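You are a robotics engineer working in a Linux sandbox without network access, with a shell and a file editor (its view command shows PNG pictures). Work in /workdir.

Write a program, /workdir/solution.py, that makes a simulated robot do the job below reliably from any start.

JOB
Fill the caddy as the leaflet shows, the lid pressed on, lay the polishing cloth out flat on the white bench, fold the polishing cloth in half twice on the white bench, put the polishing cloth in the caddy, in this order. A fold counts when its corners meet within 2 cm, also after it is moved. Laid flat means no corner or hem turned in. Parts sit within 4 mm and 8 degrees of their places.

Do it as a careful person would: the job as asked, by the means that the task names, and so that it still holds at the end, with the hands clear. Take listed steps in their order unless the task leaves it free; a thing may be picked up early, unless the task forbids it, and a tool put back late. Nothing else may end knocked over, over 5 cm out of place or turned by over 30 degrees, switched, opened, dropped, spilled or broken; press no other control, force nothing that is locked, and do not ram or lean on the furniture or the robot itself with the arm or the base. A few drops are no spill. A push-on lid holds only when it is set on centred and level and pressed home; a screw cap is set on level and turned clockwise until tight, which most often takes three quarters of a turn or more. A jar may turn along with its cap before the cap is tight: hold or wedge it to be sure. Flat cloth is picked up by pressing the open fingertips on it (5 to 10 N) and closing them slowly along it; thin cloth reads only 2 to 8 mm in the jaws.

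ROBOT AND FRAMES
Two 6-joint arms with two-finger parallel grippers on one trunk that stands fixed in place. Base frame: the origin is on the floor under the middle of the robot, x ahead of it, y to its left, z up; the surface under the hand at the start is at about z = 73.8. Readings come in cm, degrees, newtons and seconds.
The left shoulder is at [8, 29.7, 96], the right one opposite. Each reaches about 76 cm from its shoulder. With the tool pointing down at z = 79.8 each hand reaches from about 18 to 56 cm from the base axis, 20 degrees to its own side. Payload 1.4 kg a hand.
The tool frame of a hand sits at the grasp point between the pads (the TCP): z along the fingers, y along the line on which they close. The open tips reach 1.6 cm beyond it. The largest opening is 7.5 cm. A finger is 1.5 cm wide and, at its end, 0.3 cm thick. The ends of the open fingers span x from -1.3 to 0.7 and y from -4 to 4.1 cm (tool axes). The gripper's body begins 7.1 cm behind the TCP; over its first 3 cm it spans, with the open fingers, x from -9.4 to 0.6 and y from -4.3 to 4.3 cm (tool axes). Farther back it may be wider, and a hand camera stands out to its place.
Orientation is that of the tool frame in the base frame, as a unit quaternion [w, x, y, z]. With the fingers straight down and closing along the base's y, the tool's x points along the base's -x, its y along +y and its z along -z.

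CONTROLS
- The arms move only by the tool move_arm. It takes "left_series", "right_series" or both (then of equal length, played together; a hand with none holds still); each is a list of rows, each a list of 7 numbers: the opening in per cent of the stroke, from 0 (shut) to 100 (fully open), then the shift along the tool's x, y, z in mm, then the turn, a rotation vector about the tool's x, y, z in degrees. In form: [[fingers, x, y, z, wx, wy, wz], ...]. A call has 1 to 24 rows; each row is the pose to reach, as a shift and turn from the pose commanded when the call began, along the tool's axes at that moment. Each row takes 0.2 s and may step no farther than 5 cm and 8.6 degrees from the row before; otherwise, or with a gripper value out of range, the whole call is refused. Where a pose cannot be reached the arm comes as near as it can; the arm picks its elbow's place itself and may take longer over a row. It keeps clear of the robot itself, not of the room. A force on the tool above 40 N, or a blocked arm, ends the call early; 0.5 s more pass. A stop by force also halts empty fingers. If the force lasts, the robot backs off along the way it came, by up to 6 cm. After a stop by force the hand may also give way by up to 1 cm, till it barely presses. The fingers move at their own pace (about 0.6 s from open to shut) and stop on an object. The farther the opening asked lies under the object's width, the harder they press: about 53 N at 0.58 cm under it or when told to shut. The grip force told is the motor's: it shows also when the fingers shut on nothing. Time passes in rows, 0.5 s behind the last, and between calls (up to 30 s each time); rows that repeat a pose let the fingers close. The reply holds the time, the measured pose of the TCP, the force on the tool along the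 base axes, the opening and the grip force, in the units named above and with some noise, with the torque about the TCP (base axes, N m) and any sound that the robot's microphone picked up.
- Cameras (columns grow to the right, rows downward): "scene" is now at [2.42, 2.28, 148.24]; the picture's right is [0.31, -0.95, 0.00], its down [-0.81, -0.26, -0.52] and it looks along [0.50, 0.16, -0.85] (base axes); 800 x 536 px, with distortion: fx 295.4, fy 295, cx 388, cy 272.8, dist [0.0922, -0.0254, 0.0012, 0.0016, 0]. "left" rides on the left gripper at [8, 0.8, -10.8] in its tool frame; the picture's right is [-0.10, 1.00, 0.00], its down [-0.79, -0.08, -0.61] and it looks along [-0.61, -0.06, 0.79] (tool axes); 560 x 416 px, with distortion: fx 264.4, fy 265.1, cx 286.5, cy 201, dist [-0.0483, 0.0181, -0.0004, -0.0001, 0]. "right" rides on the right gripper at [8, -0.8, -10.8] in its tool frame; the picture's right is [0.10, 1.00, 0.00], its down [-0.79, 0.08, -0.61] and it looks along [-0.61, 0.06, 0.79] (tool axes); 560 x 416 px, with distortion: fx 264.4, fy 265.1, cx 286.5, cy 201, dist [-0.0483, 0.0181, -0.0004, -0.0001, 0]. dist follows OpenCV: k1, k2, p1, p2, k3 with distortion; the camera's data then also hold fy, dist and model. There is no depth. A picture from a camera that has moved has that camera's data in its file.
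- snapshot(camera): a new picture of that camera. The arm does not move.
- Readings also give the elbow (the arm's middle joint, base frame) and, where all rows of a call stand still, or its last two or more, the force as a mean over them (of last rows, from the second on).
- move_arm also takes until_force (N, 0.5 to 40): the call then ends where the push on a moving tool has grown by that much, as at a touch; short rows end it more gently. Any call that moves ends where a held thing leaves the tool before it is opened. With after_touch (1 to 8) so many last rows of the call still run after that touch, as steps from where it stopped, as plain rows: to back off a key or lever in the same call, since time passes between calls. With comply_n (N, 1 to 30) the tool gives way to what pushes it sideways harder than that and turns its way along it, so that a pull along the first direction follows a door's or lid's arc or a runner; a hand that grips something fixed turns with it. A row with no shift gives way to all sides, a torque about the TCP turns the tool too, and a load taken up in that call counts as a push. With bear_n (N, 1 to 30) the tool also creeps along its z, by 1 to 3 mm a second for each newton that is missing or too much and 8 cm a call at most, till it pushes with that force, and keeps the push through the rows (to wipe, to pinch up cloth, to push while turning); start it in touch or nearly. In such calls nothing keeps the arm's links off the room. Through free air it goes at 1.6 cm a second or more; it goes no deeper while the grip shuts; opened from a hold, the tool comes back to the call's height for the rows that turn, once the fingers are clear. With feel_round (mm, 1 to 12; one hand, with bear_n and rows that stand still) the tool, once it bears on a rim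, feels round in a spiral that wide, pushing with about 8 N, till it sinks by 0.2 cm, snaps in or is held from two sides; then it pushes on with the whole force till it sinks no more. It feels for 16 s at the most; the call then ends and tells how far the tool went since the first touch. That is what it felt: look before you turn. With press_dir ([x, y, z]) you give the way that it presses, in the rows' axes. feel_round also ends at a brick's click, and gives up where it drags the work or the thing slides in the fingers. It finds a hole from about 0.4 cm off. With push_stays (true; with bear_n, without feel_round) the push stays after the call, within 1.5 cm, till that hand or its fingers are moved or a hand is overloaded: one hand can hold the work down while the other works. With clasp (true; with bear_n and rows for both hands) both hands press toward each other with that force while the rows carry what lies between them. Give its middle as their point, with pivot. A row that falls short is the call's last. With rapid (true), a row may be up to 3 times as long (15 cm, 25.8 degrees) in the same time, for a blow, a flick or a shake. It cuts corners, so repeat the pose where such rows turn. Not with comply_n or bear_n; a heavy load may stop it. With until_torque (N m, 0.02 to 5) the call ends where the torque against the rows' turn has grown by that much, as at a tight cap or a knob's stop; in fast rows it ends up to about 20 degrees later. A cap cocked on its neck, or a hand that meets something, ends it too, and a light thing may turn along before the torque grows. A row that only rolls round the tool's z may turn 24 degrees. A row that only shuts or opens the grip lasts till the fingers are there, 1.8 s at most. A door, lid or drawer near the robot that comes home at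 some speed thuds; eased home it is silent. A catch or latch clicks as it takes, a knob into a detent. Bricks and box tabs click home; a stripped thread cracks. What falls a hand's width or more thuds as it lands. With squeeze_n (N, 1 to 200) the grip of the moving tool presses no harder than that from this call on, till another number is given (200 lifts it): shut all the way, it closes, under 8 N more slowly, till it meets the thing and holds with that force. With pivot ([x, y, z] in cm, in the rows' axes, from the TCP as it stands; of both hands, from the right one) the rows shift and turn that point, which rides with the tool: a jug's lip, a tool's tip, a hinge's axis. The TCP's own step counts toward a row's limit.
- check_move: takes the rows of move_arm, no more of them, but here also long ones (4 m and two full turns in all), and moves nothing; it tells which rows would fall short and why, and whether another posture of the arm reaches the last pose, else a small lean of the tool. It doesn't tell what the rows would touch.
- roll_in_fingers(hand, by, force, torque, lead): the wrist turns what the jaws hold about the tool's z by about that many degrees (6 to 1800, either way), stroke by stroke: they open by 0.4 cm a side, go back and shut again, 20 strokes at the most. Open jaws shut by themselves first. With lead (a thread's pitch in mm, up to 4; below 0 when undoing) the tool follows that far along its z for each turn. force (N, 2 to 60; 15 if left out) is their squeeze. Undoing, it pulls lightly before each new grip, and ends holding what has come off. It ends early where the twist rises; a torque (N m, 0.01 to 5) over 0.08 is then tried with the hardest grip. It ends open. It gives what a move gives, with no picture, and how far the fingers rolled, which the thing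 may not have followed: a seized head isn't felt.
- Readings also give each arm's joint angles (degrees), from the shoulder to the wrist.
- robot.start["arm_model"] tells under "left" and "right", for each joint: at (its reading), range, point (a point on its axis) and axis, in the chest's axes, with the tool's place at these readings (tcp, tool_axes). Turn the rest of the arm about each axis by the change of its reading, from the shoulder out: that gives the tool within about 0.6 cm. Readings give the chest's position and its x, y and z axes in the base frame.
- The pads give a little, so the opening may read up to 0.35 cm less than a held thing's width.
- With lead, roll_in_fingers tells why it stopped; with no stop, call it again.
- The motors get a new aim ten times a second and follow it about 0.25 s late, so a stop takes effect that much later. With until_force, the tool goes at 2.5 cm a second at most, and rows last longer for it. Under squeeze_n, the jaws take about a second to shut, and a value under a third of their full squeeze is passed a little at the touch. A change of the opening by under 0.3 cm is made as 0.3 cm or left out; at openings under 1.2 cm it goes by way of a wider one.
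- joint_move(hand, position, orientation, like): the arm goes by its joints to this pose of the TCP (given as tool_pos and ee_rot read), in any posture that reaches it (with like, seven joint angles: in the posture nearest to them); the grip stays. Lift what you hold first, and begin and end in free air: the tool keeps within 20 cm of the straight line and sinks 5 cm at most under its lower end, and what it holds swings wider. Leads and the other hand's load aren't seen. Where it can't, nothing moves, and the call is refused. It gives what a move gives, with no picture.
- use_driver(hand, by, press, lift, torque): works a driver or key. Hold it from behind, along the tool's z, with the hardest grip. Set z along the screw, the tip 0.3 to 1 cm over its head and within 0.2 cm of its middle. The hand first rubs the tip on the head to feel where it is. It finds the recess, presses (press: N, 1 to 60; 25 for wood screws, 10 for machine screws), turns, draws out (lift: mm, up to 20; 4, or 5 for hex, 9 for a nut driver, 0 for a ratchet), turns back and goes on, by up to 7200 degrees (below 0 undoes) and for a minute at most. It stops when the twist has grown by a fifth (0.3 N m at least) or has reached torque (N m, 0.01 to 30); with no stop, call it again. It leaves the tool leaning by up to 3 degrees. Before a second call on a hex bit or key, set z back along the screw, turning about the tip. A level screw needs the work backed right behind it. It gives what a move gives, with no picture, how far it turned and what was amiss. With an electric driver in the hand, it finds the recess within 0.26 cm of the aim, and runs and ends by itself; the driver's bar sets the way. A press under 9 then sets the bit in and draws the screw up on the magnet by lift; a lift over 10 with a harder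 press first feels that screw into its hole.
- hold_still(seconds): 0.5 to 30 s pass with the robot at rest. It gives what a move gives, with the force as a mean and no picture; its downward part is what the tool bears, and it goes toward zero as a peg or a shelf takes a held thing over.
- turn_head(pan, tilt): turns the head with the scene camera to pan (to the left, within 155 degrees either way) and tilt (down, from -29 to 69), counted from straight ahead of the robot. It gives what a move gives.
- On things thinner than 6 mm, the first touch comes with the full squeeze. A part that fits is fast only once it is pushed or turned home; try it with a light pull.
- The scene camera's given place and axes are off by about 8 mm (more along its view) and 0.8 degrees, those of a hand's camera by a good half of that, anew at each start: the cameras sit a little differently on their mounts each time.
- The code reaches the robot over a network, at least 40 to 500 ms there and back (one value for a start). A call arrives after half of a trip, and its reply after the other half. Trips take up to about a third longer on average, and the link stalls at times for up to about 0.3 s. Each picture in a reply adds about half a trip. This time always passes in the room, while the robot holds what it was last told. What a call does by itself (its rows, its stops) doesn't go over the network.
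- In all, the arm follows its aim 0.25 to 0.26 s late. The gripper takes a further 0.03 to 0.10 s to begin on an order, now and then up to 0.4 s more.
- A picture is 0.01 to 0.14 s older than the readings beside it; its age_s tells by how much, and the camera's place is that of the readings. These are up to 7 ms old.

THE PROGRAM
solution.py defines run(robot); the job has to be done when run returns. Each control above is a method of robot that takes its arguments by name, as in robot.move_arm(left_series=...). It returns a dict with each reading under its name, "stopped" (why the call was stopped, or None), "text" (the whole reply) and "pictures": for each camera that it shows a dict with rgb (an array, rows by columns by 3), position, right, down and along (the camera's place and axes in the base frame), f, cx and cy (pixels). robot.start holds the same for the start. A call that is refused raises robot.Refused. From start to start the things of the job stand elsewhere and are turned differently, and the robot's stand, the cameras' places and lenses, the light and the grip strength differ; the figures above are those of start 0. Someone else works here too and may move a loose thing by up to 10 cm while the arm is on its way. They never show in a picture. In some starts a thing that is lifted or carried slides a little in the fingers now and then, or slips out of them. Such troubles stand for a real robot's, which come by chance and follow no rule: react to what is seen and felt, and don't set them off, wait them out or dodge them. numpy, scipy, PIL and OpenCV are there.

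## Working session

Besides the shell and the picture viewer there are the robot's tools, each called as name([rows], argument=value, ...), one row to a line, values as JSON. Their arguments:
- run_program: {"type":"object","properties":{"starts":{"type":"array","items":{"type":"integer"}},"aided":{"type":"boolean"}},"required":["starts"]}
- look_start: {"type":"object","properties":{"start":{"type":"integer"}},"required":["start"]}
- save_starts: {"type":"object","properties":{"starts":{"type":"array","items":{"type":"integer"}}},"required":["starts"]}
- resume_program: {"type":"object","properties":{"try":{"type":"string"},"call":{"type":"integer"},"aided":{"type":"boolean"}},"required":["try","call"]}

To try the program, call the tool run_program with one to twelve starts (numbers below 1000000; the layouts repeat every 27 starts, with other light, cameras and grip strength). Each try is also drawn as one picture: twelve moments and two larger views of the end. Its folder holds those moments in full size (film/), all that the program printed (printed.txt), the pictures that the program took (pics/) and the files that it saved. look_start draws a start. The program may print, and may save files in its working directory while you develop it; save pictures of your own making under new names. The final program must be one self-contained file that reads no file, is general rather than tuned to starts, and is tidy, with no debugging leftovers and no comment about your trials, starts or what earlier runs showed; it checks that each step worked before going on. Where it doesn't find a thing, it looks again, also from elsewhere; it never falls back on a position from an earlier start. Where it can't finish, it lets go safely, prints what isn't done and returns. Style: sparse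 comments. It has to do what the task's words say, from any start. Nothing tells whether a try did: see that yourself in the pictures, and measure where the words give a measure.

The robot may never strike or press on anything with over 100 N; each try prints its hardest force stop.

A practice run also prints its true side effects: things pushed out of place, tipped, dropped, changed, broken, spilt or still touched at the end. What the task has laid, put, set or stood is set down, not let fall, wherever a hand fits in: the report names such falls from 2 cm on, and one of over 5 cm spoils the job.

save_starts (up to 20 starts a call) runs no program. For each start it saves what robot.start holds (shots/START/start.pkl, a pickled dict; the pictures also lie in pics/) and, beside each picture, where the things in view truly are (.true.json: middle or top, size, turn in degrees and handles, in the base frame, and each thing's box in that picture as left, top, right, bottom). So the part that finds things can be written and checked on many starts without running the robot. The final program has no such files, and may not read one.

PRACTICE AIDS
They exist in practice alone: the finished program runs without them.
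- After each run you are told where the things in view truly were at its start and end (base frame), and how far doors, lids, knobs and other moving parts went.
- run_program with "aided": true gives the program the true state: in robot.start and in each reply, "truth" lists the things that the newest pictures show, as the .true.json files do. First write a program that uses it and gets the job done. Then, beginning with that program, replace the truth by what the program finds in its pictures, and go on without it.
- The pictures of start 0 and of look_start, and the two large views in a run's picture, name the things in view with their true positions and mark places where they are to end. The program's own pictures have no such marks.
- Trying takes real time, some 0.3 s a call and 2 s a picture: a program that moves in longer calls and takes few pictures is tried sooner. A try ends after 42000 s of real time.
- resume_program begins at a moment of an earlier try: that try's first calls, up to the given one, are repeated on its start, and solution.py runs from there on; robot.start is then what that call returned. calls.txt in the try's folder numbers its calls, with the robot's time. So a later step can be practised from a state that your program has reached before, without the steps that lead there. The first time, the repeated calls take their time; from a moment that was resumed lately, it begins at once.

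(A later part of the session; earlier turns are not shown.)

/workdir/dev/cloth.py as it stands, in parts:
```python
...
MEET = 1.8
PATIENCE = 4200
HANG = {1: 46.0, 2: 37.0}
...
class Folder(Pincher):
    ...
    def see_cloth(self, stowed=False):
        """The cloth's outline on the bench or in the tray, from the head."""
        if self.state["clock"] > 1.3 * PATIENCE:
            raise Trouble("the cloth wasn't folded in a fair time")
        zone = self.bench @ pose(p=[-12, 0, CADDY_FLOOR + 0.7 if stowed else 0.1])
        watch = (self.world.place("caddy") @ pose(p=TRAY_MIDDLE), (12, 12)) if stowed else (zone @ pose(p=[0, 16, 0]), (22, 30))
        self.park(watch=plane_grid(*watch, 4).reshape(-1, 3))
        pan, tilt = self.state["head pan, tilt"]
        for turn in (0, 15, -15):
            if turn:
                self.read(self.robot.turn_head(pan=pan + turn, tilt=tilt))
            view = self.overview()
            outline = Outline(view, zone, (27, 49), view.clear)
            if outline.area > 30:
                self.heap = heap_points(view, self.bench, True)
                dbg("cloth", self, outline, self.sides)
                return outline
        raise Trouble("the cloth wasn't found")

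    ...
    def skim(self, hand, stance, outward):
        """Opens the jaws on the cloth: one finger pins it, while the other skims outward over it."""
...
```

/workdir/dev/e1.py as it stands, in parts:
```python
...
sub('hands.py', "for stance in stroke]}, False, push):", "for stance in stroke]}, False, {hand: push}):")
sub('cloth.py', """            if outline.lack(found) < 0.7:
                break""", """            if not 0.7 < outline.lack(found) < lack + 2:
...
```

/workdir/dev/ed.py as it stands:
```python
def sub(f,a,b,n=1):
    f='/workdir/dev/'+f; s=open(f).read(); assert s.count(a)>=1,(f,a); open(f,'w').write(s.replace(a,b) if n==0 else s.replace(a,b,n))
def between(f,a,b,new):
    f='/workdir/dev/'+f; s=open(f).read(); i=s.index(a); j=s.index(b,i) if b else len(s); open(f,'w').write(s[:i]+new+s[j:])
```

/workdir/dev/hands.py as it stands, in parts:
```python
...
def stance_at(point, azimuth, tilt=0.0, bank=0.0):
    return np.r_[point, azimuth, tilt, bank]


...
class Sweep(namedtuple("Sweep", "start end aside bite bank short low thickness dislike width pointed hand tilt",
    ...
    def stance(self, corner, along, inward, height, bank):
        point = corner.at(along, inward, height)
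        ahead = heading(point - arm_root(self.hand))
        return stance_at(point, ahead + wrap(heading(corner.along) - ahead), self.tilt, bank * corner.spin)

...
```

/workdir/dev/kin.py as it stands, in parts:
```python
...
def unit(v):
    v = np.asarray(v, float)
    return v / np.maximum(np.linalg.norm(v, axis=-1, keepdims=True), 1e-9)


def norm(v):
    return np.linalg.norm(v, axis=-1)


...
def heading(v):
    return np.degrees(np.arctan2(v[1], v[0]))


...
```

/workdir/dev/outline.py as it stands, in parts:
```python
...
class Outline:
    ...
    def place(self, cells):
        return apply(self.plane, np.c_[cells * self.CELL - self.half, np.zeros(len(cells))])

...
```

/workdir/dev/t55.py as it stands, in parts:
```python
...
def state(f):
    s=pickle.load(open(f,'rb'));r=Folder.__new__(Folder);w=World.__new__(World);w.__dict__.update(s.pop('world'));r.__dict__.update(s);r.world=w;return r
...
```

```bash
cd /workdir/dev; ./lg 141 290 360 403 "" 160 | grep -E " (CLOTH|apart|V|SLIP) " ; cat > t125.py <<'E'
import sys,glob,re
import numpy as np
rows=[]
for n in sys.argv[1:]:
  for d in sorted(glob.glob(f'/workdir/runs/{n}_*')):
    cur=None
    for l in open(d+'/log.txt'):
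        w=l.split()
        if len(w)<4: continue
        if w[2]=='CLOTH':
            cur=None
            if w[3]=='2' and 'xy' in w: cur=[d[-12:],w[0],float(w[-1]),[]];rows.append(cur)
        if cur and w[2] in('apart','V'): cur[3].append(' '.join(w[3:])[:28])
for r in sorted(rows,key=lambda r:r[2]):
    if r[3]: print(r)
E
python t125.py 136 141
```

```text
361 733s V right eye [-10.8 -0.4 17.1] near -0.0 w 1.0 true 1.1 MEET [0.9 0.9] all 1.2 xy 1.1 C [38.2 -5.7 73.6 116.0 -1.0]
398 819s CLOTH 2 area 0.30 flaw 1.69 [1.5 2. 2.2 1.2] 1.00 0.50 open 0.26 [3.2 2.1 1.2 0.7] MEET [3.4 1.1] all 4.0 xy 3.7
400 824s V right eye [-11.0 -0.9 16.9] near 2.3 w 0.7 true 1.0 MEET [3.4 1.1] all 4.0 xy 3.7 C [40.9 -33.0 74.1 -19.9 1.0]
402 827s V right eye [-11.1 -0.7 16.9] near 0.4 w 1.8 true 3.7 MEET [3.4 1.1] all 4.0 xy 3.7 C [40.9 -33.0 74.1 70.1 -1.0]
402 827s SLIP the cloth doesn't lie neatly in the caddy
['141_start296', '554', 0.6, ['right eye [-10.4 -0.1 16.7] ', 'right eye [8.2 -0.2 16.8] ne']]
['136_start235', '923', 0.7, ['right eye [-11.0 -0.6 21.0] ', 'right eye [-11.2 -0.4 16.9] ']]
['141_start291', '401', 0.7, ['right eye [-10.8 -0.6 17.3] ', 'right eye [-11.2 -0.4 17.0] ']]
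['141_start291', '441', 0.8, ['right eye [-7.0 -0.7 16.9] n', 'right eye [7.9 -1.1 16.5] ne']]
['136_start236', '413', 1.1, ['right eye [-11.0 -0.2 17.2] ', 'right eye [-11.0 -0.5 16.9] ']]
['136_start237', '452', 1.1, ['right eye [-11.5 -0.1 16.9] ', 'right eye [-11.1 -0.1 17.1] ']]
['141_start290', '357', 1.1, ['right eye [-11.7 -0.2 17.0] ', 'right eye [-10.8 -0.4 17.1] ']]
['141_start296', '516', 1.1, ['right eye [-11.3 -0.3 17.4] ', 'right eye [-10.5 -0.4 16.7] ']]
['136_start230', '496', 1.2, ['right eye [-10.9 -0.4 17.4] ', 'right eye [-11.2 -0.5 16.9] ']]
['136_start233', '433', 1.2, ['right eye [-11.1 -0.9 17.2] ', 'right eye [-11.3 -0.6 17.1] ']]
['136_start238', '639', 1.2, ['right eye [-6.1 -0.0 17.2] n', 'right eye [-10.7 -0.7 16.8] ']]
['141_start289', '451', 1.2, ['right eye [-10.4 -1.2 17.1] ', 'right eye [-11.5 -0.4 17.0] ']]
['136_start229', '850', 1.3, ['right eye [-11.5 0.3 17.2] n', 'right eye [-10.4 -0.4 16.9] ']]
['136_start230', '536', 1.3, ['right eye [-11.2 -1.0 16.8] ', 'right eye [-11.1 -0.7 16.9] ']]
['136_start232', '699', 1.4, ['right eye [-11.2 0.0 21.0] n', 'right eye [-11.1 -0.6 16.9] ']]
['136_start233', '473', 1.4, ['right eye [-11.2 -0.3 16.8] ', 'right eye [-11.0 -0.5 17.1] ']]
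['136_start235', '965', 1.4, ['right eye [-11.0 -0.3 17.0] ', 'right eye [-11.0 -0.6 16.9] ']]
['136_start237', '493', 1.4, ['right eye [-6.0 -0.5 17.2] n', 'right eye [8.1 0.0 16.5] nea']]
['141_start289', '493', 1.4, ['right eye [-10.9 -0.7 16.9] ', 'right eye [-11.0 -0.7 16.9] ']]
['136_start236', '1008', 1.6, ['right eye [-11.2 -0.4 17.2] ', 'right eye [-10.7 -0.4 17.2] ']]
['141_start294', '519', 1.6, ['right eye [-11.1 -1.4 17.2] ', 'right eye [-11.3 -0.3 17.2] ']]
['136_start236', '452', 1.8, ['right eye [-11.1 -0.3 16.7] ', 'right eye [-11.0 -0.6 17.0] ']]
['141_start292', '416', 1.9, ['right eye [-10.9 -0.4 17.2] ', 'right eye [-11.2 -0.4 17.0] ']]
['136_start231', '447', 2.0, ['right eye [-10.9 -0.6 16.8] ', 'right eye [-11.1 -0.4 20.9] ']]
['136_start229', '1304', 2.1, ['right eye [-11.1 -0.3 17.2] ', 'right eye [-10.5 -0.6 17.1] ']]
['136_start231', '408', 2.1, ['right eye [-11.1 -0.3 17.2] ', 'right eye [-11.0 -0.7 16.8] ']]
['136_start239', '1089', 2.1, ['right eye [-11.0 -0.2 17.3] ', 'right eye [-11.1 -0.6 17.0] ']]
['136_start232', '1031', 2.3, ['right eye [-5.9 -0.6 17.4] n', 'right eye [-11.0 -0.6 16.8] ']]
['136_start236', '1338', 2.3, ['right eye [-11.2 -0.7 17.3] ', 'right eye [-11.0 -0.7 17.0] ']]
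['136_start239', '769', 2.4, ['right eye [-11.0 -0.9 17.0] ', 'right eye [-11.0 -0.4 16.7] ']]
['136_start229', '468', 3.1, ['right eye [-11.3 -0.5 17.3] ', 'right eye [-10.8 -0.4 17.1] ']]
['141_start290', '398', 3.7, ['right eye [-11.0 -0.9 16.9] ', 'right eye [-11.1 -0.7 16.9] ']]
['136_start238', '693', 7.5, ['right eye [-10.7 -0.4 16.4] ', 'right eye [-11.1 -0.4 20.8] ']]
```

```bash
cd /workdir/dev; cat > t126.py <<'E'
import sys,glob,re
rows=[]
for n in sys.argv[1:]:
  for d in sorted(glob.glob(f'/workdir/runs/{n}_*')):
    site=None;out='';t=0;t0=0
    for l in open(d+'/log.txt'):
        w=l.split()
        if len(w)<4 or not w[1].endswith('s'): continue
        t=int(w[1][:-1])
        if w[2]=='SITE' and site is None: site=float(w[3]);t0=t;where=''.join(w[4:])
        if w[2]=='CLOTH': out+={'0':'.' if float(w[7])>1.2 else '_','1':'F','2':'G(%s)'%w[-1]}[w[3]]
        if w[2]=='SLIP' and site: out+='H' if 'hem wasn' in l else 'B' if 'badly' in l else 'M' if ('meet' in l or 'neatly' in l or 'apart' in l) else 'x'
    if site: rows.append((site,d[-12:],int(d[-3:])%27,where,t-t0,re.sub(r'(G\([^)]*\))+(G\([^)]*\))',r'\1\2',out)))
for r in sorted(rows): print(*r)
E
python t126.py 133 134 135 136 141
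```

```text
4.09 136_start231 15 [47.10.]-8 614 ...__FG(2.1)G(2.0)
4.14 141_start294 24 [48.12.]-9 1059 ..__H___FG(1.5)G(1.6)M..__
4.34 136_start235 19 [47.8.]-7 1509 ....__H____H___FFG(0.7)G(1.4)
4.34 141_start289 19 [48.6.]-16 771 ...___FG(1.2)G(1.4)
4.35 141_start290 20 [48.12.]-9 1048 ..__FG(1.1)G(3.7)M...__F
4.4 136_start236 20 [48.13.]-9 2606 ..__FG(1.1)G(1.8)M.......x...__FG(1.6)G(12.4)M....__FG(2.3)G(2.3)M..
4.48 136_start237 21 [47.13.]-8 793 ...__FG(1.1)G(1.4)
4.49 135_start227 11 [48.7.]-13 2697 .x......__FG(1.4)G(1.7)x..x.x......__H.___
4.5 135_start222 6 [49.8.]-13 2502 ...__FG(1.5)G(1.6)x....x....____FG(3.3)G(1.4)M......
4.53 136_start230 14 [48.14.]-4 780 .x...__FG(1.2)G(1.3)
4.54 135_start219 3 [48.10.]-7 2832 .x....___.___H__FG(2.2)G(2.3)x......__H.__B___
4.54 135_start221 5 [47.11.]-7 1542 .x....___FG(1.7)G(1.3)x..x...__FG(3.1)G(2.7)
4.85 136_start233 17 [47.10.]-6 734 ...__FG(1.2)G(1.4)
4.87 135_start224 8 [47.11.]-8 1680 ......__FG(1.7)G(2.1)x..x....___FG(2.1)G(3.1)
4.92 141_start292 22 [47.6.]-8 821 .._FG(1.9)G(1.9)M....x..
4.95 136_start238 22 [47.6.]-8 671 ..___FG(1.2)G(7.5)
5.2 141_start291 21 [47.12.]-8 690 ...__FG(0.7)G(0.8)
5.47 135_start225 9 [48.5.]-8 2263 ..____.FG(3.8)G(4.8)x...___FG(2.2)G(2.3)HG(2.4)G(3.1).._
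5.7 135_start217 1 [48.18.]5 2337 ..___FG(1.0)G(1.7)M...__.__FG(1.3)G(1.8)x....__FG(1.4)G(1.1)
5.78 141_start296 26 [49.16.]1 951 ....__H__FG(1.1)G(0.6)
6.23 135_start216 0 [48.17.]-2 1718 ...__FG(2.7)G(2.6)x......___FG(1.5)G(3.1)
6.29 135_start223 7 [48.17.]-2 2043 ..._H_FG(2.2)G(1.6)x.....__x.__H__FG(3.3)G(4.0)
7.25 135_start218 2 [47.-13.]-3 2543 ..__FG(1.9)G(1.2)..__FG(2.0)G(1.1).....__FG(2.4)G(3.9)xG(3.9)xG(3.9)xG(3.9)xG(3.9)xG(3.9)xG(3.9)xG(3.9)xG(3.9)
14.78 141_start286 16 [46.18.]4 871 ...__H....
17.84 136_start239 23 [45.15.]-4 2710 .x.....__H__H____FG(2.4)G(2.4)M....___FG(2.0)G(2.1)M.......
19.57 136_start232 16 [46.18.]4 2858 ....x...___FFG(1.4)G(1.4)M....__FG(2.1)G(2.3)M....__FG(1.6)
19.73 141_start297 0 [48.24.]-3 1031 ...___FHF.___F
21.43 134_start202 13 [46.19.]1 791 FG(2.0)G(2.1)...__FG(3.1)G(2.5)
21.56 141_start293 23 [44.15.]-3 923 .x......___B____
21.9 141_start288 18 [55.-18.]14 850 ..x.x.....x...
26.28 141_start295 25 [45.24.]2 940 .......__H___x.
27.3 136_start229 13 [45.21.]1 2693 ....___FG(3.0)G(3.1)M....._..FG(1.2)G(1.3)M......._..FG(2.1)G(2.1)M.
```

```bash
cd /workdir/dev; python - <<'E'
from ed import *
sub('cloth.py','PATIENCE = 4200','PATIENCE, OVERTIME = 9000, 1500')
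sub('cloth.py','> 1.3 * PATIENCE:','> PATIENCE + OVERTIME:')
E
python build.py final; python lint.py; cd ..; head -20 solution.py; grep -n "dbg\|truth\|open(\|pickle\|imwrite\|print(" solution.py; grep -n "#" solution.py | cut -c1-140; wc solution.py
```

```text
3167 lines
unused globals []
unused methods []
stored never read []
self attrs undefined ['aside', 'bank', 'bite', 'end', 'low', 'short', 'start', 'tilt']
unused local edges {'eye'}
long lines 0 144
import contextlib
import itertools
from collections import namedtuple
from operator import itemgetter

import numpy as np
import cv2
from scipy import ndimage, spatial
from scipy.spatial.transform import Rotation

HANDS = ("left", "right")
SIDE = {"left": 1.0, "right": -1.0}
OTHER = {"left": "right", "right": "left"}
UP = np.array([0.0, 0.0, 1.0])
LEVEL = np.array([1.0, 1.0, 0.0])
by_score = itemgetter(0)


# ---------------------------------------------------------------- geometry

3160:            print("The cloth is put away, but its corners may be over 2 cm apart.")
3162:        print(f"Stopped, as {trouble}. Not packed: {', '.join(undone)}.")
19:# ---------------------------------------------------------------- geometry
102:# ---------------------------------------------------------------- arm model
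167:# ---------------------------------------------------------------- pictures
221:# ---------------------------------------------------------------- shapes and edge fitting
475:# ---------------------------------------------------------------- the robot's body
669:# ---------------------------------------------------------------- the things of the job
851:# ---------------------------------------------------------------- finding things
1037:# ---------------------------------------------------------------- looking and moving
1251:            # Held off by the robot's own body: lifting the wrist frees the camera.
1295:# ---------------------------------------------------------------- filling the caddy
1447:    # Planning
1538:    # Handling
1816:# ---------------------------------------------------------------- the cloth's outline
2086:# ---------------------------------------------------------------- pinching and carrying cloth
2403:# ---------------------------------------------------------------- laying out and folding
2457:    # Seeing
2533:    # Laying out
2816:    # Planning the folds
2923:    # Folding and stowing
3146:# ---------------------------------------------------------------- the job
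  3167  19594 160569 solution.py
```

```bash
cd /workdir/dev; cat > t127.py <<'E'
from t55 import *
np.set_printoptions(precision=2,suppress=True,linewidth=220)
for s,n in ((295,'s528'),(297,'s586')):
    r=state(f'/workdir/runs/141_start{s}/state_{n}.pkl')
    P=r.world.place('stand')[:3,3];outward=unit(np.array([1,-1,0.]))
    r.touch=lambda *a:None;r.carry=lambda *a,**k:print('carry',a[0]);r.play=lambda rows,**k:print([round(g,1) for q,g in rows['left']])
    for back in (8,11,14):
        st=stance_at(P-outward*back,heading(outward)+90,24);r.stance['left']=st;r.grip['left']=.5
        r.skim('left',st,outward)
E
python t127.py | grep -v carry
```

```text
[np.float64(1.1), np.float64(1.8), np.float64(2.4), np.float64(3.0)]
[np.float64(1.1), np.float64(1.8), np.float64(2.4), np.float64(3.0), np.float64(3.7), np.float64(4.3), np.float64(5.0), np.float64(5.6)]
[np.float64(1.1), np.float64(1.8), np.float64(2.4), np.float64(3.0), np.float64(3.7), np.float64(4.3), np.float64(5.0), np.float64(5.6), np.float64(6.2), np.float64(6.9), np.float64(7.5)]
[np.float64(1.1), np.float64(1.8), np.float64(2.4), np.float64(3.0)]
[np.float64(1.1), np.float64(1.8), np.float64(2.4), np.float64(3.0), np.float64(3.7), np.float64(4.3), np.float64(5.0), np.float64(5.6)]
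[np.float64(1.1), np.float64(1.8), np.float64(2.4), np.float64(3.0), np.float64(3.7), np.float64(4.3), np.float64(5.0), np.float64(5.6), np.float64(6.2), np.float64(6.9), np.float64(7.5)]
```

run_program(starts=[287])

```text
start 287: the program ran to its end; ended at 141 s after 63 calls; force stops 0; side effects: none; picture: runs/142_start287/film.png
truly, at the start (base frame, cm): caddy middle [62.8, -28.1, 75.0], turned -90.0 degrees; beeswax tin middle [66.0, 17.3, 75.7], turned -127.0 degrees; round wax brush middle [62.2, 8.5, 79.0], turned 15.0 degrees; small oil flask middle [61.2, -2.3, 77.6], turned 81.0 degrees; cork block middle [52.9, 7.3, 75.9], turned 77.0 degrees; tin lid middle [79.2, -0.9, 74.0], turned 92.0 degrees; polishing cloth middle [60.3, 36.5, 75.8], its own corners [[64.3, 33.0, 73.6], [70.1, 40.2, 74.6], [59.9, 41.4, 78.6], [48.6, 32.5, 73.6]], 19% lying open; white bench top [75.2, 1.7, 73.5], turned -96.0 degrees; caddy top [58.8, -28.1, 74.1], turned -90.0 degrees; brush stand middle [66.9, -10.5, 74.7], turned -96.0 degrees
truly, at the end (base frame, cm): caddy middle [62.8, -28.1, 75.0], turned -90.0 degrees; beeswax tin middle [73.5, -20.8, 76.3], turned -176.0 degrees; round wax brush middle [62.2, 8.5, 79.0], turned 15.0 degrees; small oil flask middle [61.2, -2.3, 77.6], turned 81.0 degrees; cork block middle [52.9, 7.3, 75.9], turned 77.0 degrees; tin lid middle [79.2, -0.9, 74.0], turned 92.0 degrees; polishing cloth middle [60.3, 36.5, 75.8], its own corners [[64.3, 33.0, 73.6], [70.1, 40.2, 74.6], [59.9, 41.4, 78.6], [48.6, 32.5, 73.6]], 19% lying open; white bench top [75.2, 1.7, 73.5], turned -96.0 degrees; caddy top [58.8, -28.1, 74.1], turned -90.0 degrees
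Stopped, as the lid isn't in its place. Not packed: lid, brush, flask, cork, cloth.
```

run_program(starts=[298,299,300,301,302,303,304,305,306,307,308,309])

```text
start 298: the program ran to its end; ended at 1111 s after 617 calls; force stops 0; side effects: none; picture: runs/143_start298/film.png
truly, at the start (base frame, cm): caddy middle [57.6, -25.3, 75.7], turned 84.0 degrees; beeswax tin middle [39.9, 17.4, 76.4], turned 6.0 degrees; round wax brush middle [66.3, 0.0, 79.7], turned 35.0 degrees; small oil flask middle [38.0, -6.7, 78.3], turned 163.0 degrees; cork block middle [42.2, 6.4, 76.6], turned 29.0 degrees; tin lid middle [54.7, 7.5, 74.7], turned -123.0 degrees; polishing cloth middle [43.7, 34.3, 76.6], its own corners [[47.2, 31.8, 74.3], [53.9, 35.9, 75.9], [45.5, 39.7, 76.1], [31.7, 33.5, 74.3]], 21% lying open; white bench top [63.7, 6.3, 74.2], turned -85.0 degrees; caddy top [61.6, -25.8, 74.8], turned 84.0 degrees; brush stand middle [63.5, -3.5, 75.4], turned -76.0 degrees
truly, at the end (base frame, cm): caddy middle [57.6, -25.3, 75.7], turned 84.0 degrees; beeswax tin middle [46.3, -31.4, 77.0], turned -60.0 degrees; round wax brush middle [46.6, -26.2, 80.3], turned 10.0 degrees; small oil flask middle [47.2, -21.8, 78.9], turned 168.0 degrees; cork block middle [47.5, -16.4, 77.2], turned 85.0 degrees; tin lid middle [46.3, -31.4, 78.9], turned -129.0 degrees; polishing cloth middle [61.4, -26.3, 75.1], its own corners [[53.7, -20.6, 75.8], [53.6, -20.0, 75.1], [53.7, -20.0, 74.9], [53.5, -21.0, 74.9]], 26% lying open; white bench top [63.7, 6.3, 74.2], turned -85.0 degrees; caddy top [61.6, -25.7, 74.8], turned 84.0 degrees

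start 299: the program ran to its end; ended at 1219 s after 662 calls; force stops 0; side effects: none; picture: runs/143_start299/film.png
truly, at the start (base frame, cm): caddy middle [26.8, -52.5, 75.5], turned 68.0 degrees; beeswax tin middle [38.2, -18.4, 76.2], turned -167.0 degrees; round wax brush middle [53.4, -19.3, 79.5], turned 17.0 degrees; small oil flask middle [28.1, -30.6, 78.1], turned 9.0 degrees; cork block middle [41.6, -31.0, 76.4], turned -120.0 degrees; tin lid middle [34.0, -8.0, 74.5], turned 152.0 degrees; polishing cloth middle [53.7, 6.4, 76.1], its own corners [[54.5, 0.0, 74.1], [61.5, 0.0, 75.4], [57.8, 9.8, 74.9], [43.5, 9.5, 74.1]], 19% lying open; white bench top [52.1, -30.3, 74.0], turned -122.0 degrees; caddy top [30.5, -54.0, 74.6], turned 68.0 degrees; brush stand middle [39.3, -37.7, 75.2], turned -122.0 degrees; leaflet middle [64.8, -48.5, 87.2], turned -119.0 degrees
truly, at the end (base frame, cm): caddy middle [26.6, -52.6, 75.5], turned 68.0 degrees; beeswax tin middle [13.9, -55.1, 76.8], turned 111.0 degrees; round wax brush middle [15.8, -50.5, 80.1], turned -15.0 degrees; small oil flask middle [17.4, -46.3, 78.7], turned 85.0 degrees; cork block middle [19.4, -41.2, 77.0], turned -112.0 degrees; tin lid middle [13.9, -55.1, 78.7], turned 50.0 degrees; polishing cloth middle [30.4, -54.2, 74.9], its own corners [[33.3, -64.0, 75.1], [33.2, -63.3, 75.9], [32.7, -63.4, 74.7], [33.3, -63.8, 74.9]], 25% lying open; white bench top [52.1, -30.3, 74.0], turned -122.0 degrees; caddy top [30.3, -54.1, 74.6], turned 68.0 degrees; sawdust sack middle [-10.2, -81.7, 83.1]; black bag middle [-29.1, -73.3, 80.4]; base block middle [-45.7, -74.2, 89.2], turned -96.0 degrees; base block middle [-46.0, -74.3, 86.0], turned -95.0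 degrees; base block middle [-46.4, -74.5, 82.8], turned -100.0 degrees; base block middle [-46.7, -74.6, 79.6], turned -93.0 degrees

start 300: the program ran to its end; ended at 812 s after 420 calls; force stops 0; side effects: none; picture: runs/143_start300/film.png
truly, at the start (base frame, cm): caddy middle [38.9, -30.1, 76.4], turned -96.0 degrees; beeswax tin middle [38.7, -8.6, 77.1], turned 177.0 degrees; round wax brush middle [37.3, -0.1, 80.4], turned -103.0 degrees; small oil flask middle [54.3, -4.5, 79.1], turned -39.0 degrees; cork block middle [45.6, -13.1, 77.3], turned -171.0 degrees; tin lid middle [63.9, 1.7, 75.5], turned 84.0 degrees; polishing cloth middle [48.8, 32.1, 77.1], its own corners [[54.7, 28.9, 75.0], [58.0, 35.3, 75.9], [48.8, 36.9, 79.2], [39.2, 24.1, 75.1]], 19% lying open; white bench top [60.6, -2.1, 74.9], turned -96.0 degrees; caddy top [34.9, -29.7, 75.5], turned -96.0 degrees; brush stand middle [52.3, -14.2, 76.1], turned -96.0 degrees
truly, at the end (base frame, cm): caddy middle [38.9, -30.2, 76.4], turned -96.0 degrees; beeswax tin middle [50.3, -24.1, 77.7], turned 173.0 degrees; round wax brush middle [49.8, -29.2, 81.0], turned -140.0 degrees; small oil flask middle [49.5, -33.6, 79.7], turned 129.0 degrees; cork block middle [49.1, -39.2, 77.9], turned 84.0 degrees; tin lid middle [50.3, -24.1, 79.6], turned 77.0 degrees; polishing cloth middle [35.2, -29.7, 75.9], its own corners [[41.8, -36.9, 76.5], [41.6, -37.2, 76.3], [40.7, -37.6, 75.7], [41.3, -37.5, 75.7]], 25% lying open; white bench top [60.6, -2.1, 74.9], turned -96.0 degrees; caddy top [35.0, -29.8, 75.5], turned -96.0 degrees

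start 301: the program ran to its end; ended at 3950 s after 1789 calls; force stops 0; side effects: none; picture: runs/143_start301/film.png
truly, at the start (base frame, cm): caddy middle [43.0, -33.7, 74.7], turned -100.0 degrees; beeswax tin middle [32.7, -2.9, 75.4], turned -146.0 degrees; round wax brush middle [33.4, 7.2, 78.7], turned 91.0 degrees; small oil flask middle [59.5, 1.8, 77.4], turned -46.0 degrees; cork block middle [51.6, -3.2, 75.6], turned 156.0 degrees; tin lid middle [61.3, -7.7, 73.8], turned 1.0 degrees; polishing cloth middle [48.0, 27.1, 75.3], its own corners [[50.8, 25.7, 73.3], [57.2, 31.7, 74.9], [47.4, 32.2, 76.4], [33.8, 25.1, 73.3]], 27% lying open; white bench top [59.0, -2.8, 73.2], turned -95.0 degrees; caddy top [39.1, -32.9, 73.8], turned -100.0 degrees; brush stand middle [51.0, -15.2, 74.4], turned -95.0 degrees
truly, at the end (base frame, cm): caddy middle [43.0, -33.7, 74.7], turned -100.0 degrees; beeswax tin middle [54.8, -28.6, 76.0], turned -125.0 degrees; round wax brush middle [54.0, -33.6, 79.3], turned 30.0 degrees; small oil flask middle [53.2, -38.2, 78.0], turned -28.0 degrees; cork block middle [52.2, -43.4, 76.2], turned -101.0 degrees; tin lid middle [54.8, -28.6, 77.9], turned -22.0 degrees; polishing cloth middle [39.0, -32.6, 74.3], its own corners [[43.6, -41.6, 74.7], [43.5, -41.5, 73.9], [44.3, -40.5, 75.3], [43.3, -41.1, 75.8]], 26% lying open; white bench top [59.0, -2.8, 73.2], turned -95.0 degrees; caddy top [39.1, -33.0, 73.8], turned -100.0 degrees

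start 302: the program ran to its end; ended at 1803 s after 843 calls; force stops 0; side effects: none; picture: runs/143_start302/film.png
truly, at the start (base frame, cm): caddy middle [41.3, -33.6, 76.3], turned 82.0 degrees; beeswax tin middle [36.0, -6.9, 77.0], turned -151.0 degrees; round wax brush middle [48.0, -3.4, 80.3], turned -29.0 degrees; small oil flask middle [54.6, -7.8, 79.0], turned 40.0 degrees; cork block middle [49.5, 14.8, 77.2], turned 135.0 degrees; tin lid middle [58.4, 6.0, 75.4], turned -155.0 degrees; polishing cloth middle [47.6, 24.6, 76.7], its own corners [[51.6, 23.0, 74.9], [56.2, 28.1, 76.8], [45.0, 24.9, 79.1], [37.8, 20.8, 74.9]], 24% lying open; white bench top [57.1, -2.8, 74.8], turned -97.0 degrees; caddy top [45.3, -34.2, 75.4], turned 82.0 degrees; brush stand middle [48.7, -14.9, 76.0], turned -97.0 degrees
truly, at the end (base frame, cm): caddy middle [41.3, -33.6, 76.3], turned 82.0 degrees; beeswax tin middle [29.7, -39.1, 77.6], turned 141.0 degrees; round wax brush middle [30.4, -33.9, 80.9], turned -107.0 degrees; small oil flask middle [31.1, -29.5, 79.6], turned -48.0 degrees; cork block middle [31.7, -24.2, 77.8], turned 82.0 degrees; tin lid middle [29.7, -39.1, 79.5], turned 87.0 degrees; polishing cloth middle [45.9, -34.3, 75.9], its own corners [[51.8, -42.2, 76.4], [52.1, -42.5, 76.2], [51.5, -42.3, 76.0], [51.9, -41.8, 75.8]], 27% lying open; white bench top [57.1, -2.8, 74.8], turned -97.0 degrees; caddy top [45.3, -34.2, 75.4], turned 82.0 degrees

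start 303: the program ran to its end; ended at 792 s after 442 calls; force stops 0; side effects: none; picture: runs/143_start303/film.png
truly, at the start (base frame, cm): caddy middle [42.1, -34.1, 74.9], turned -96.0 degrees; beeswax tin middle [48.1, -5.6, 75.6], turned -134.0 degrees; round wax brush middle [56.7, -18.3, 78.9], turned -132.0 degrees; small oil flask middle [51.2, 5.2, 77.5], turned -85.0 degrees; cork block middle [43.8, 12.0, 75.8], turned 31.0 degrees; tin lid middle [32.5, -0.6, 73.9], turned 1.0 degrees; polishing cloth middle [42.6, 23.7, 75.4], its own corners [[46.3, 20.9, 73.5], [51.5, 28.2, 73.5], [40.1, 24.1, 78.9], [31.4, 19.8, 73.5]], 26% lying open; white bench top [59.1, -6.8, 73.4], turned -102.0 degrees; caddy top [38.1, -33.7, 74.0], turned -96.0 degrees; brush stand middle [49.6, -18.1, 74.6], turned -102.0 degrees
truly, at the end (base frame, cm): caddy middle [42.1, -34.1, 74.9], turned -96.0 degrees; beeswax tin middle [53.5, -27.9, 76.2], turned 150.0 degrees; round wax brush middle [53.1, -33.1, 79.5], turned -148.0 degrees; small oil flask middle [52.7, -37.7, 78.1], turned -50.0 degrees; cork block middle [52.1, -43.1, 76.4], turned 85.0 degrees; tin lid middle [53.5, -27.9, 78.1], turned -45.0 degrees; polishing cloth middle [37.8, -33.6, 74.4], its own corners [[42.7, -41.7, 76.2], [42.1, -42.7, 75.0], [41.7, -42.6, 74.5], [42.0, -42.2, 74.5]], 26% lying open; white bench top [59.1, -6.8, 73.4], turned -102.0 degrees; caddy top [38.1, -33.7, 74.0], turned -96.0 degrees

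start 304: the program ran to its end; ended at 8865 s after 4320 calls; force stops 0; side effects: none; picture: runs/143_start304/film.png
truly, at the start (base frame, cm): caddy middle [52.6, -18.3, 75.0], turned -96.0 degrees; beeswax tin middle [61.0, 22.5, 75.7], turned 18.0 degrees; round wax brush middle [63.4, 15.0, 79.0], turned 146.0 degrees; small oil flask middle [53.5, 8.0, 77.6], turned -13.0 degrees; cork block middle [45.1, 14.5, 75.9], turned -10.0 degrees; tin lid middle [53.1, 30.2, 74.0], turned -84.0 degrees; polishing cloth middle [38.9, 42.1, 75.9], its own corners [[42.2, 38.3, 73.6], [48.1, 46.9, 74.4], [40.6, 46.5, 77.9], [27.1, 41.1, 73.6]], 20% lying open; white bench top [60.2, 15.0, 73.5], turned -82.0 degrees; caddy top [48.6, -17.9, 74.1], turned -96.0 degrees; brush stand middle [55.3, 1.1, 74.7], turned -82.0 degrees
truly, at the end (base frame, cm): caddy middle [52.5, -18.3, 75.0], turned -95.0 degrees; beeswax tin middle [63.9, -12.3, 76.3], turned -37.0 degrees; round wax brush middle [63.4, -17.4, 79.6], turned 80.0 degrees; small oil flask middle [63.0, -21.9, 78.2], turned 1.0 degrees; cork block middle [62.4, -27.3, 76.5], turned -96.0 degrees; tin lid middle [63.9, -12.3, 78.2], turned -150.0 degrees; polishing cloth middle [48.7, -18.1, 74.9], its own corners [[40.7, -23.4, 75.3], [41.7, -24.0, 76.7], [40.3, -23.4, 75.8], [40.7, -22.9, 75.2]], 26% lying open; white bench top [60.2, 15.0, 73.5], turned -82.0 degrees; caddy top [48.5, -18.0, 74.1], turned -95.0 degrees

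start 305: the program ran to its end; ended at 1136 s after 597 calls; force stops 0; side effects: none; picture: runs/143_start305/film.png
truly, at the start (base frame, cm): caddy middle [43.3, -35.8, 75.1], turned 95.0 degrees; beeswax tin middle [40.4, -9.2, 75.8], turned -154.0 degrees; round wax brush middle [62.6, -11.0, 79.1], turned -18.0 degrees; small oil flask middle [43.5, -20.6, 77.8], turned 171.0 degrees; cork block middle [62.1, 7.3, 76.0], turned 7.0 degrees; tin lid middle [54.2, 1.4, 74.2], turned 74.0 degrees; polishing cloth middle [45.7, 29.8, 75.7], its own corners [[49.3, 26.7, 73.7], [53.8, 34.4, 76.7], [46.0, 34.9, 74.8], [32.7, 26.7, 73.7]], 24% lying open; white bench top [60.1, -1.3, 73.6], turned -88.0 degrees; caddy top [47.2, -35.4, 74.2], turned 95.0 degrees; brush stand middle [53.6, -14.5, 74.8], turned -88.0 degrees
truly, at the end (base frame, cm): caddy middle [43.3, -35.8, 75.1], turned 95.0 degrees; beeswax tin middle [33.1, -43.9, 76.4], turned 151.0 degrees; round wax brush middle [33.1, -39.1, 79.8], turned -84.0 degrees; small oil flask middle [32.2, -34.3, 78.4], turned -153.0 degrees; cork block middle [31.9, -29.1, 76.6], turned -84.0 degrees; tin lid middle [33.1, -43.9, 78.3], turned 9.0 degrees; polishing cloth middle [47.6, -35.9, 74.7], its own corners [[54.4, -42.9, 74.3], [55.1, -42.1, 74.8], [54.9, -43.1, 74.8], [54.4, -42.6, 74.5]], 26% lying open; white bench top [60.1, -1.3, 73.6], turned -88.0 degrees; caddy top [47.2, -35.4, 74.2], turned 95.0 degrees

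start 306: the program ran to its end; ended at 1002 s after 503 calls; force stops 0; side effects: none; picture: runs/143_start306/film.png
truly, at the start (base frame, cm): caddy middle [50.2, -45.2, 76.3], turned -102.0 degrees; beeswax tin middle [47.3, -7.4, 77.0], turned 157.0 degrees; round wax brush middle [47.3, -15.4, 80.3], turned -65.0 degrees; small oil flask middle [56.3, -12.9, 79.0], turned -119.0 degrees; cork block middle [34.8, -8.0, 77.2], turned -176.0 degrees; tin lid middle [68.1, -8.0, 75.4], turned -56.0 degrees; polishing cloth middle [46.3, 16.8, 76.8], its own corners [[48.3, 12.4, 74.9], [53.8, 18.0, 75.7], [46.2, 22.1, 76.5], [32.5, 16.7, 74.9]], 24% lying open; white bench top [63.6, -11.7, 74.8], turned -99.0 degrees; caddy top [46.2, -44.3, 75.4], turned -102.0 degrees; brush stand middle [54.8, -23.5, 76.0], turned -99.0 degrees
truly, at the end (base frame, cm): caddy middle [50.1, -45.2, 76.3], turned -102.0 degrees; beeswax tin middle [62.3, -40.3, 77.6], turned 85.0 degrees; round wax brush middle [61.2, -45.4, 80.9], turned -94.0 degrees; small oil flask middle [60.2, -49.9, 79.6], turned -101.0 degrees; cork block middle [59.0, -55.1, 77.8], turned 78.0 degrees; tin lid middle [62.3, -40.3, 79.5], turned -69.0 degrees; polishing cloth middle [47.2, -44.2, 75.8], its own corners [[38.8, -48.7, 76.6], [38.5, -49.4, 76.1], [39.0, -49.1, 75.6], [39.3, -49.5, 75.6]], 26% lying open; white bench top [63.6, -11.7, 74.8], turned -99.0 degrees; caddy top [46.2, -44.3, 75.4], turned -102.0 degrees

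start 307: the program ran to its end; ended at 1762 s after 850 calls; force stops 0; side effects: none; picture: runs/143_start307/film.png
truly, at the start (base frame, cm): caddy middle [35.4, -41.9, 76.0], turned -95.0 degrees; beeswax tin middle [28.3, -11.1, 76.7], turned 23.0 degrees; round wax brush middle [54.3, -28.4, 80.0], turned 10.0 degrees; small oil flask middle [38.2, -20.0, 78.6], turned -179.0 degrees; cork block middle [50.9, 3.9, 76.9], turned -42.0 degrees; tin lid middle [56.5, -14.5, 75.0], turned 1.0 degrees; polishing cloth middle [53.4, 14.1, 76.6], its own corners [[56.1, 9.4, 74.6], [63.0, 7.8, 76.2], [54.3, 16.6, 80.9], [40.9, 18.4, 74.6]], 23% lying open; white bench top [57.3, -14.6, 74.5], turned -105.0 degrees; caddy top [31.4, -41.6, 75.1], turned -95.0 degrees; brush stand middle [47.3, -25.4, 75.7], turned -105.0 degrees
truly, at the end (base frame, cm): caddy middle [35.4, -41.9, 76.0], turned -95.0 degrees; beeswax tin middle [46.7, -35.8, 77.3], turned -22.0 degrees; round wax brush middle [46.5, -40.9, 80.6], turned -5.0 degrees; small oil flask middle [46.0, -45.4, 79.2], turned 110.0 degrees; cork block middle [45.4, -50.8, 77.5], turned -95.0 degrees; tin lid middle [46.7, -35.8, 79.2], turned -24.0 degrees; polishing cloth middle [31.7, -41.6, 75.5], its own corners [[37.5, -49.4, 75.3], [38.0, -49.9, 75.8], [38.3, -48.8, 76.6], [37.5, -49.5, 75.2]], 27% lying open; white bench top [57.3, -14.6, 74.5], turned -105.0 degrees; caddy top [31.4, -41.6, 75.1], turned -95.0 degrees

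start 308: the program ran to its end; ended at 826 s after 416 calls; force stops 0; side effects: none; picture: runs/143_start308/film.png
truly, at the start (base frame, cm): caddy middle [40.9, -38.5, 75.6], turned -95.0 degrees; beeswax tin middle [56.3, -0.7, 76.3], turned -13.0 degrees; round wax brush middle [55.5, -12.2, 79.6], turned -153.0 degrees; small oil flask middle [45.5, -15.3, 78.3], turned 97.0 degrees; cork block middle [29.2, -5.1, 76.5], turned -17.0 degrees; tin lid middle [38.6, -8.2, 74.7], turned 20.0 degrees; polishing cloth middle [49.4, 21.3, 76.5], its own corners [[52.6, 16.6, 74.2], [58.5, 20.8, 76.3], [50.3, 25.4, 80.8], [38.0, 20.9, 74.3]], 20% lying open; white bench top [59.8, -10.3, 74.1], turned -102.0 degrees; caddy top [36.9, -38.2, 74.7], turned -95.0 degrees; brush stand middle [50.3, -21.6, 75.3], turned -102.0 degrees
truly, at the end (base frame, cm): caddy middle [40.9, -38.5, 75.6], turned -95.0 degrees; beeswax tin middle [52.1, -32.3, 76.9], turned -49.0 degrees; round wax brush middle [51.7, -37.5, 80.2], turned 172.0 degrees; small oil flask middle [51.5, -41.9, 78.9], turned 26.0 degrees; cork block middle [51.1, -47.2, 77.1], turned -94.0 degrees; tin lid middle [52.1, -32.3, 78.8], turned 5.0 degrees; polishing cloth middle [37.3, -38.0, 75.1], its own corners [[43.6, -45.3, 75.9], [43.2, -46.1, 75.1], [43.0, -46.0, 75.0], [43.2, -46.0, 74.8]], 26% lying open; white bench top [59.8, -10.3, 74.1], turned -102.0 degrees; caddy top [36.9, -38.2, 74.7], turned -95.0 degrees

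start 309: the program ran to its end; ended at 3840 s after 1921 calls; force stops 1, the hardest at 40 N; side effects: wk cloth on the floor; picture: runs/143_start309/film.png
truly, at the start (base frame, cm): caddy middle [54.9, -23.7, 75.7], turned -92.0 degrees; beeswax tin middle [47.8, -2.1, 76.4], turned 151.0 degrees; round wax brush middle [65.9, 7.0, 79.7], turned -70.0 degrees; small oil flask middle [36.9, 10.6, 78.3], turned -22.0 degrees; cork block middle [43.4, 9.9, 76.6], turned -169.0 degrees; tin lid middle [62.6, 24.3, 74.7], turned 97.0 degrees; polishing cloth middle [47.9, 31.0, 76.0], its own corners [[51.7, 28.7, 74.2], [55.8, 34.8, 76.0], [45.5, 33.2, 79.4], [35.4, 24.7, 74.2]], 26% lying open; white bench top [65.2, 10.0, 74.2], turned -83.0 degrees; caddy top [50.9, -23.6, 74.7], turned -92.0 degrees; black bag middle [29.5, -74.7, 80.5]; sawdust sack middle [49.5, -69.2, 83.3]; brush stand middle [60.0, -3.8, 75.4], turned -83.0 degrees
truly, at the end (base frame, cm): caddy middle [54.9, -23.7, 75.7], turned -92.0 degrees; beeswax tin middle [65.9, -17.0, 77.0], turned 129.0 degrees; round wax brush middle [65.9, -22.2, 80.3], turned -116.0 degrees; small oil flask middle [65.6, -26.6, 78.9], turned -24.0 degrees; cork block middle [65.3, -32.1, 77.2], turned 88.0 degrees; tin lid middle [65.9, -17.0, 78.8], turned 55.0 degrees; polishing cloth middle [23.2, 38.5, 1.1], its own corners [[30.4, 45.9, 0.6], [10.6, 28.5, 0.2], [32.1, 32.4, 0.2], [27.8, 45.3, 3.3]], 38% lying open; white bench top [65.2, 10.0, 74.2], turned -83.0 degrees; caddy top [50.9, -23.6, 74.7], turned -92.0 degrees
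Stopped, as the cloth wasn't found. Not packed: cloth.
```

```bash
cd /workdir/dev; cat > t128.py <<'E'
import numpy as np
from scipy.spatial.distance import pdist
D={298:([57.6,-25.3,84],[[46.3,-31.4],[46.6,-26.2],[47.2,-21.8],[47.5,-16.4]],[[53.7,-20.6,75.8],[53.6,-20.0,75.1],[53.7,-20.0,74.9],[53.5,-21.0,74.9]]),
299:([26.6,-52.6,68],[[13.9,-55.1],[15.8,-50.5],[17.4,-46.3],[19.4,-41.2]],[[33.3,-64.0,75.1],[33.2,-63.3,75.9],[32.7,-63.4,74.7],[33.3,-63.8,74.9]]),
300:([38.9,-30.2,-96],[[50.3,-24.1],[49.8,-29.2],[49.5,-33.6],[49.1,-39.2]],[[41.8,-36.9,76.5],[41.6,-37.2,76.3],[40.7,-37.6,75.7],[41.3,-37.5,75.7]]),
301:([43.0,-33.7,-100],[[54.8,-28.6],[54.0,-33.6],[53.2,-38.2],[52.2,-43.4]],[[43.6,-41.6,74.7],[43.5,-41.5,73.9],[44.3,-40.5,75.3],[43.3,-41.1,75.8]]),
302:([41.3,-33.6,82],[[29.7,-39.1],[30.4,-33.9],[31.1,-29.5],[31.7,-24.2]],[[51.8,-42.2,76.4],[52.1,-42.5,76.2],[51.5,-42.3,76.0],[51.9,-41.8,75.8]]),
303:([42.1,-34.1,-96],[[53.5,-27.9],[53.1,-33.1],[52.7,-37.7],[52.1,-43.1]],[[42.7,-41.7,76.2],[42.1,-42.7,75.0],[41.7,-42.6,74.5],[42.0,-42.2,74.5]]),
304:([52.5,-18.3,-95],[[63.9,-12.3],[63.4,-17.4],[63.0,-21.9],[62.4,-27.3]],[[40.7,-23.4,75.3],[41.7,-24.0,76.7],[40.3,-23.4,75.8],[40.7,-22.9,75.2]]),
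305:([43.3,-35.8,95],[[33.1,-43.9],[33.1,-39.1],[32.2,-34.3],[31.9,-29.1]],[[54.4,-42.9,74.3],[55.1,-42.1,74.8],[54.9,-43.1,74.8],[54.4,-42.6,74.5]]),
306:([50.1,-45.2,-102],[[62.3,-40.3],[61.2,-45.4],[60.2,-49.9],[59.0,-55.1]],[[38.8,-48.7,76.6],[38.5,-49.4,76.1],[39.0,-49.1,75.6],[39.3,-49.5,75.6]]),
307:([35.4,-41.9,-95],[[46.7,-35.8],[46.5,-40.9],[46.0,-45.4],[45.4,-50.8]],[[37.5,-49.4,75.3],[38.0,-49.9,75.8],[38.3,-48.8,76.6],[37.5,-49.5,75.2]]),
308:([40.9,-38.5,-95],[[52.1,-32.3],[51.7,-37.5],[51.5,-41.9],[51.1,-47.2]],[[43.6,-45.3,75.9],[43.2,-46.1,75.1],[43.0,-46.0,75.0],[43.2,-46.0,74.8]])}
np.set_printoptions(precision=2,suppress=True)
for s,(c,P,C) in D.items():
    def off(a):
        a=np.radians(a);R=np.array([[np.cos(a),-np.sin(a)],[np.sin(a),np.cos(a)]])
        return np.linalg.norm((np.array(P)-c[:2])@R-np.c_[[-7.2,-2,2.5,7.91],[10.8]*4],axis=1)
    a=min(np.linspace(c[2]-.5,c[2]+.5,11),key=lambda a:(off(a)[[0,2,3]]**2).sum())
    C=np.array(C);print(s,off(a),'xy %.2f 3d %.2f'%(pdist(C[:,:2]).max(),pdist(C).max()),'01 02 03 12 13 23',pdist(C))
E
python t128.py; ls /workdir/runs/143_start309; tail -60 /workdir/runs/143_start309/calls.txt | cut -c1-150; grep -n -i "force\|stop" /workdir/runs/143_start309/calls.txt | head
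```

```text
298 [0.14 0.08 0.11 0.11] xy 1.02 3d 1.08 01 02 03 12 13 23 [0.93 1.08 1.   0.22 1.02 1.02]
299 [0.17 0.06 0.11 0.12] xy 0.85 3d 1.30 01 02 03 12 13 23 [1.07 0.94 0.28 1.3  1.12 0.75]
300 [0.05 0.06 0.15 0.23] xy 1.30 3d 1.53 01 02 03 12 13 23 [0.41 1.53 1.12 1.15 0.73 0.61]
301 [0.13 0.08 0.1  0.03] xy 1.30 3d 1.95 01 02 03 12 13 23 [0.81 1.44 1.24 1.9  1.95 1.27]
302 [0.14 0.13 0.13 0.07] xy 0.73 3d 0.83 01 02 03 12 13 23 [0.47 0.51 0.73 0.66 0.83 0.67]
303 [0.08 0.07 0.12 0.09] xy 1.35 3d 2.17 01 02 03 12 13 23 [1.67 2.17 1.91 0.65 0.71 0.5 ]
304 [0.14 0.07 0.08 0.13] xy 1.52 3d 2.11 01 02 03 12 13 23 [1.82 0.64 0.51 1.77 2.11 0.88]
305 [0.13 0.48 0.12 0.2 ] xy 1.06 3d 1.17 01 02 03 12 13 23 [1.17 0.73 0.36 1.02 0.91 0.77]
306 [0.17 0.13 0.06 0.07] xy 0.94 3d 1.37 01 02 03 12 13 23 [0.91 1.1  1.37 0.77 0.95 0.5 ]
307 [0.14 0.16 0.08 0.01] xy 1.14 3d 1.76 01 02 03 12 13 23 [0.87 1.64 0.14 1.39 0.88 1.76]
308 [0.19 0.19 0.07 0.06] xy 0.92 3d 1.36 01 02 03 12 13 23 [1.2  1.29 1.36 0.24 0.32 0.28]
calls.txt
film
film.png
pics
printed.txt
solution.py
1853 3715.6 s move_arm
1854 3716.8 s move_arm
1855 3718.1 s move_arm
1856 3720.9 s move_arm
1857 3725.8 s move_arm
1858 3731.2 s move_arm
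1859 3732.2 s move_arm
1860 3732.3 s snapshot
1861 3739.9 s move_arm
1862 3740.0 s snapshot
1863 3742.7 s move_arm
1864 3743.8 s move_arm
1865 3744.8 s move_arm
1866 3745.8 s move_arm
1867 3746.8 s move_arm
1868 3747.8 s move_arm
1869 3749.3 s move_arm
1870 3750.1 s move_arm
1871 3751.0 s move_arm
1872 3752.0 s move_arm
1873 3756.1 s move_arm
1874 3756.1 s snapshot
1875 3758.4 s move_arm
1876 3759.6 s move_arm
1877 3760.8 s move_arm
1878 3761.8 s move_arm
1879 3762.8 s move_arm
1880 3763.8 s move_arm
1881 3764.9 s move_arm
1882 3766.4 s move_arm
1883 3767.2 s move_arm
1884 3768.2 s move_arm
1885 3769.2 s move_arm
1886 3773.8 s move_arm
1887 3774.6 s move_arm
1888 3775.7 s move_arm
1889 3776.5 s move_arm
1890 3777.5 s move_arm
1891 3782.9 s move_arm
1892 3788.3 s move_arm
1893 3789.7 s move_arm
1894 3790.5 s joint_move
1895 3799.0 s move_arm
1896 3802.1 s move_arm
1897 3802.8 s move_arm
1898 3805.9 s hold_still
1899 3811.3 s move_arm
1900 3813.7 s move_arm
1901 3814.9 s move_arm
1902 3817.7 s move_arm
1903 3823.2 s move_arm
1904 3828.6 s move_arm
1905 3832.4 s move_arm
1906 3833.2 s joint_move
1907 3833.2 s snapshot
1908 3835.0 s turn_head
1909 3835.1 s snapshot
1910 3837.0 s turn_head
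1911 3837.1 s snapshot
1912 3840.3 s move_arm
```

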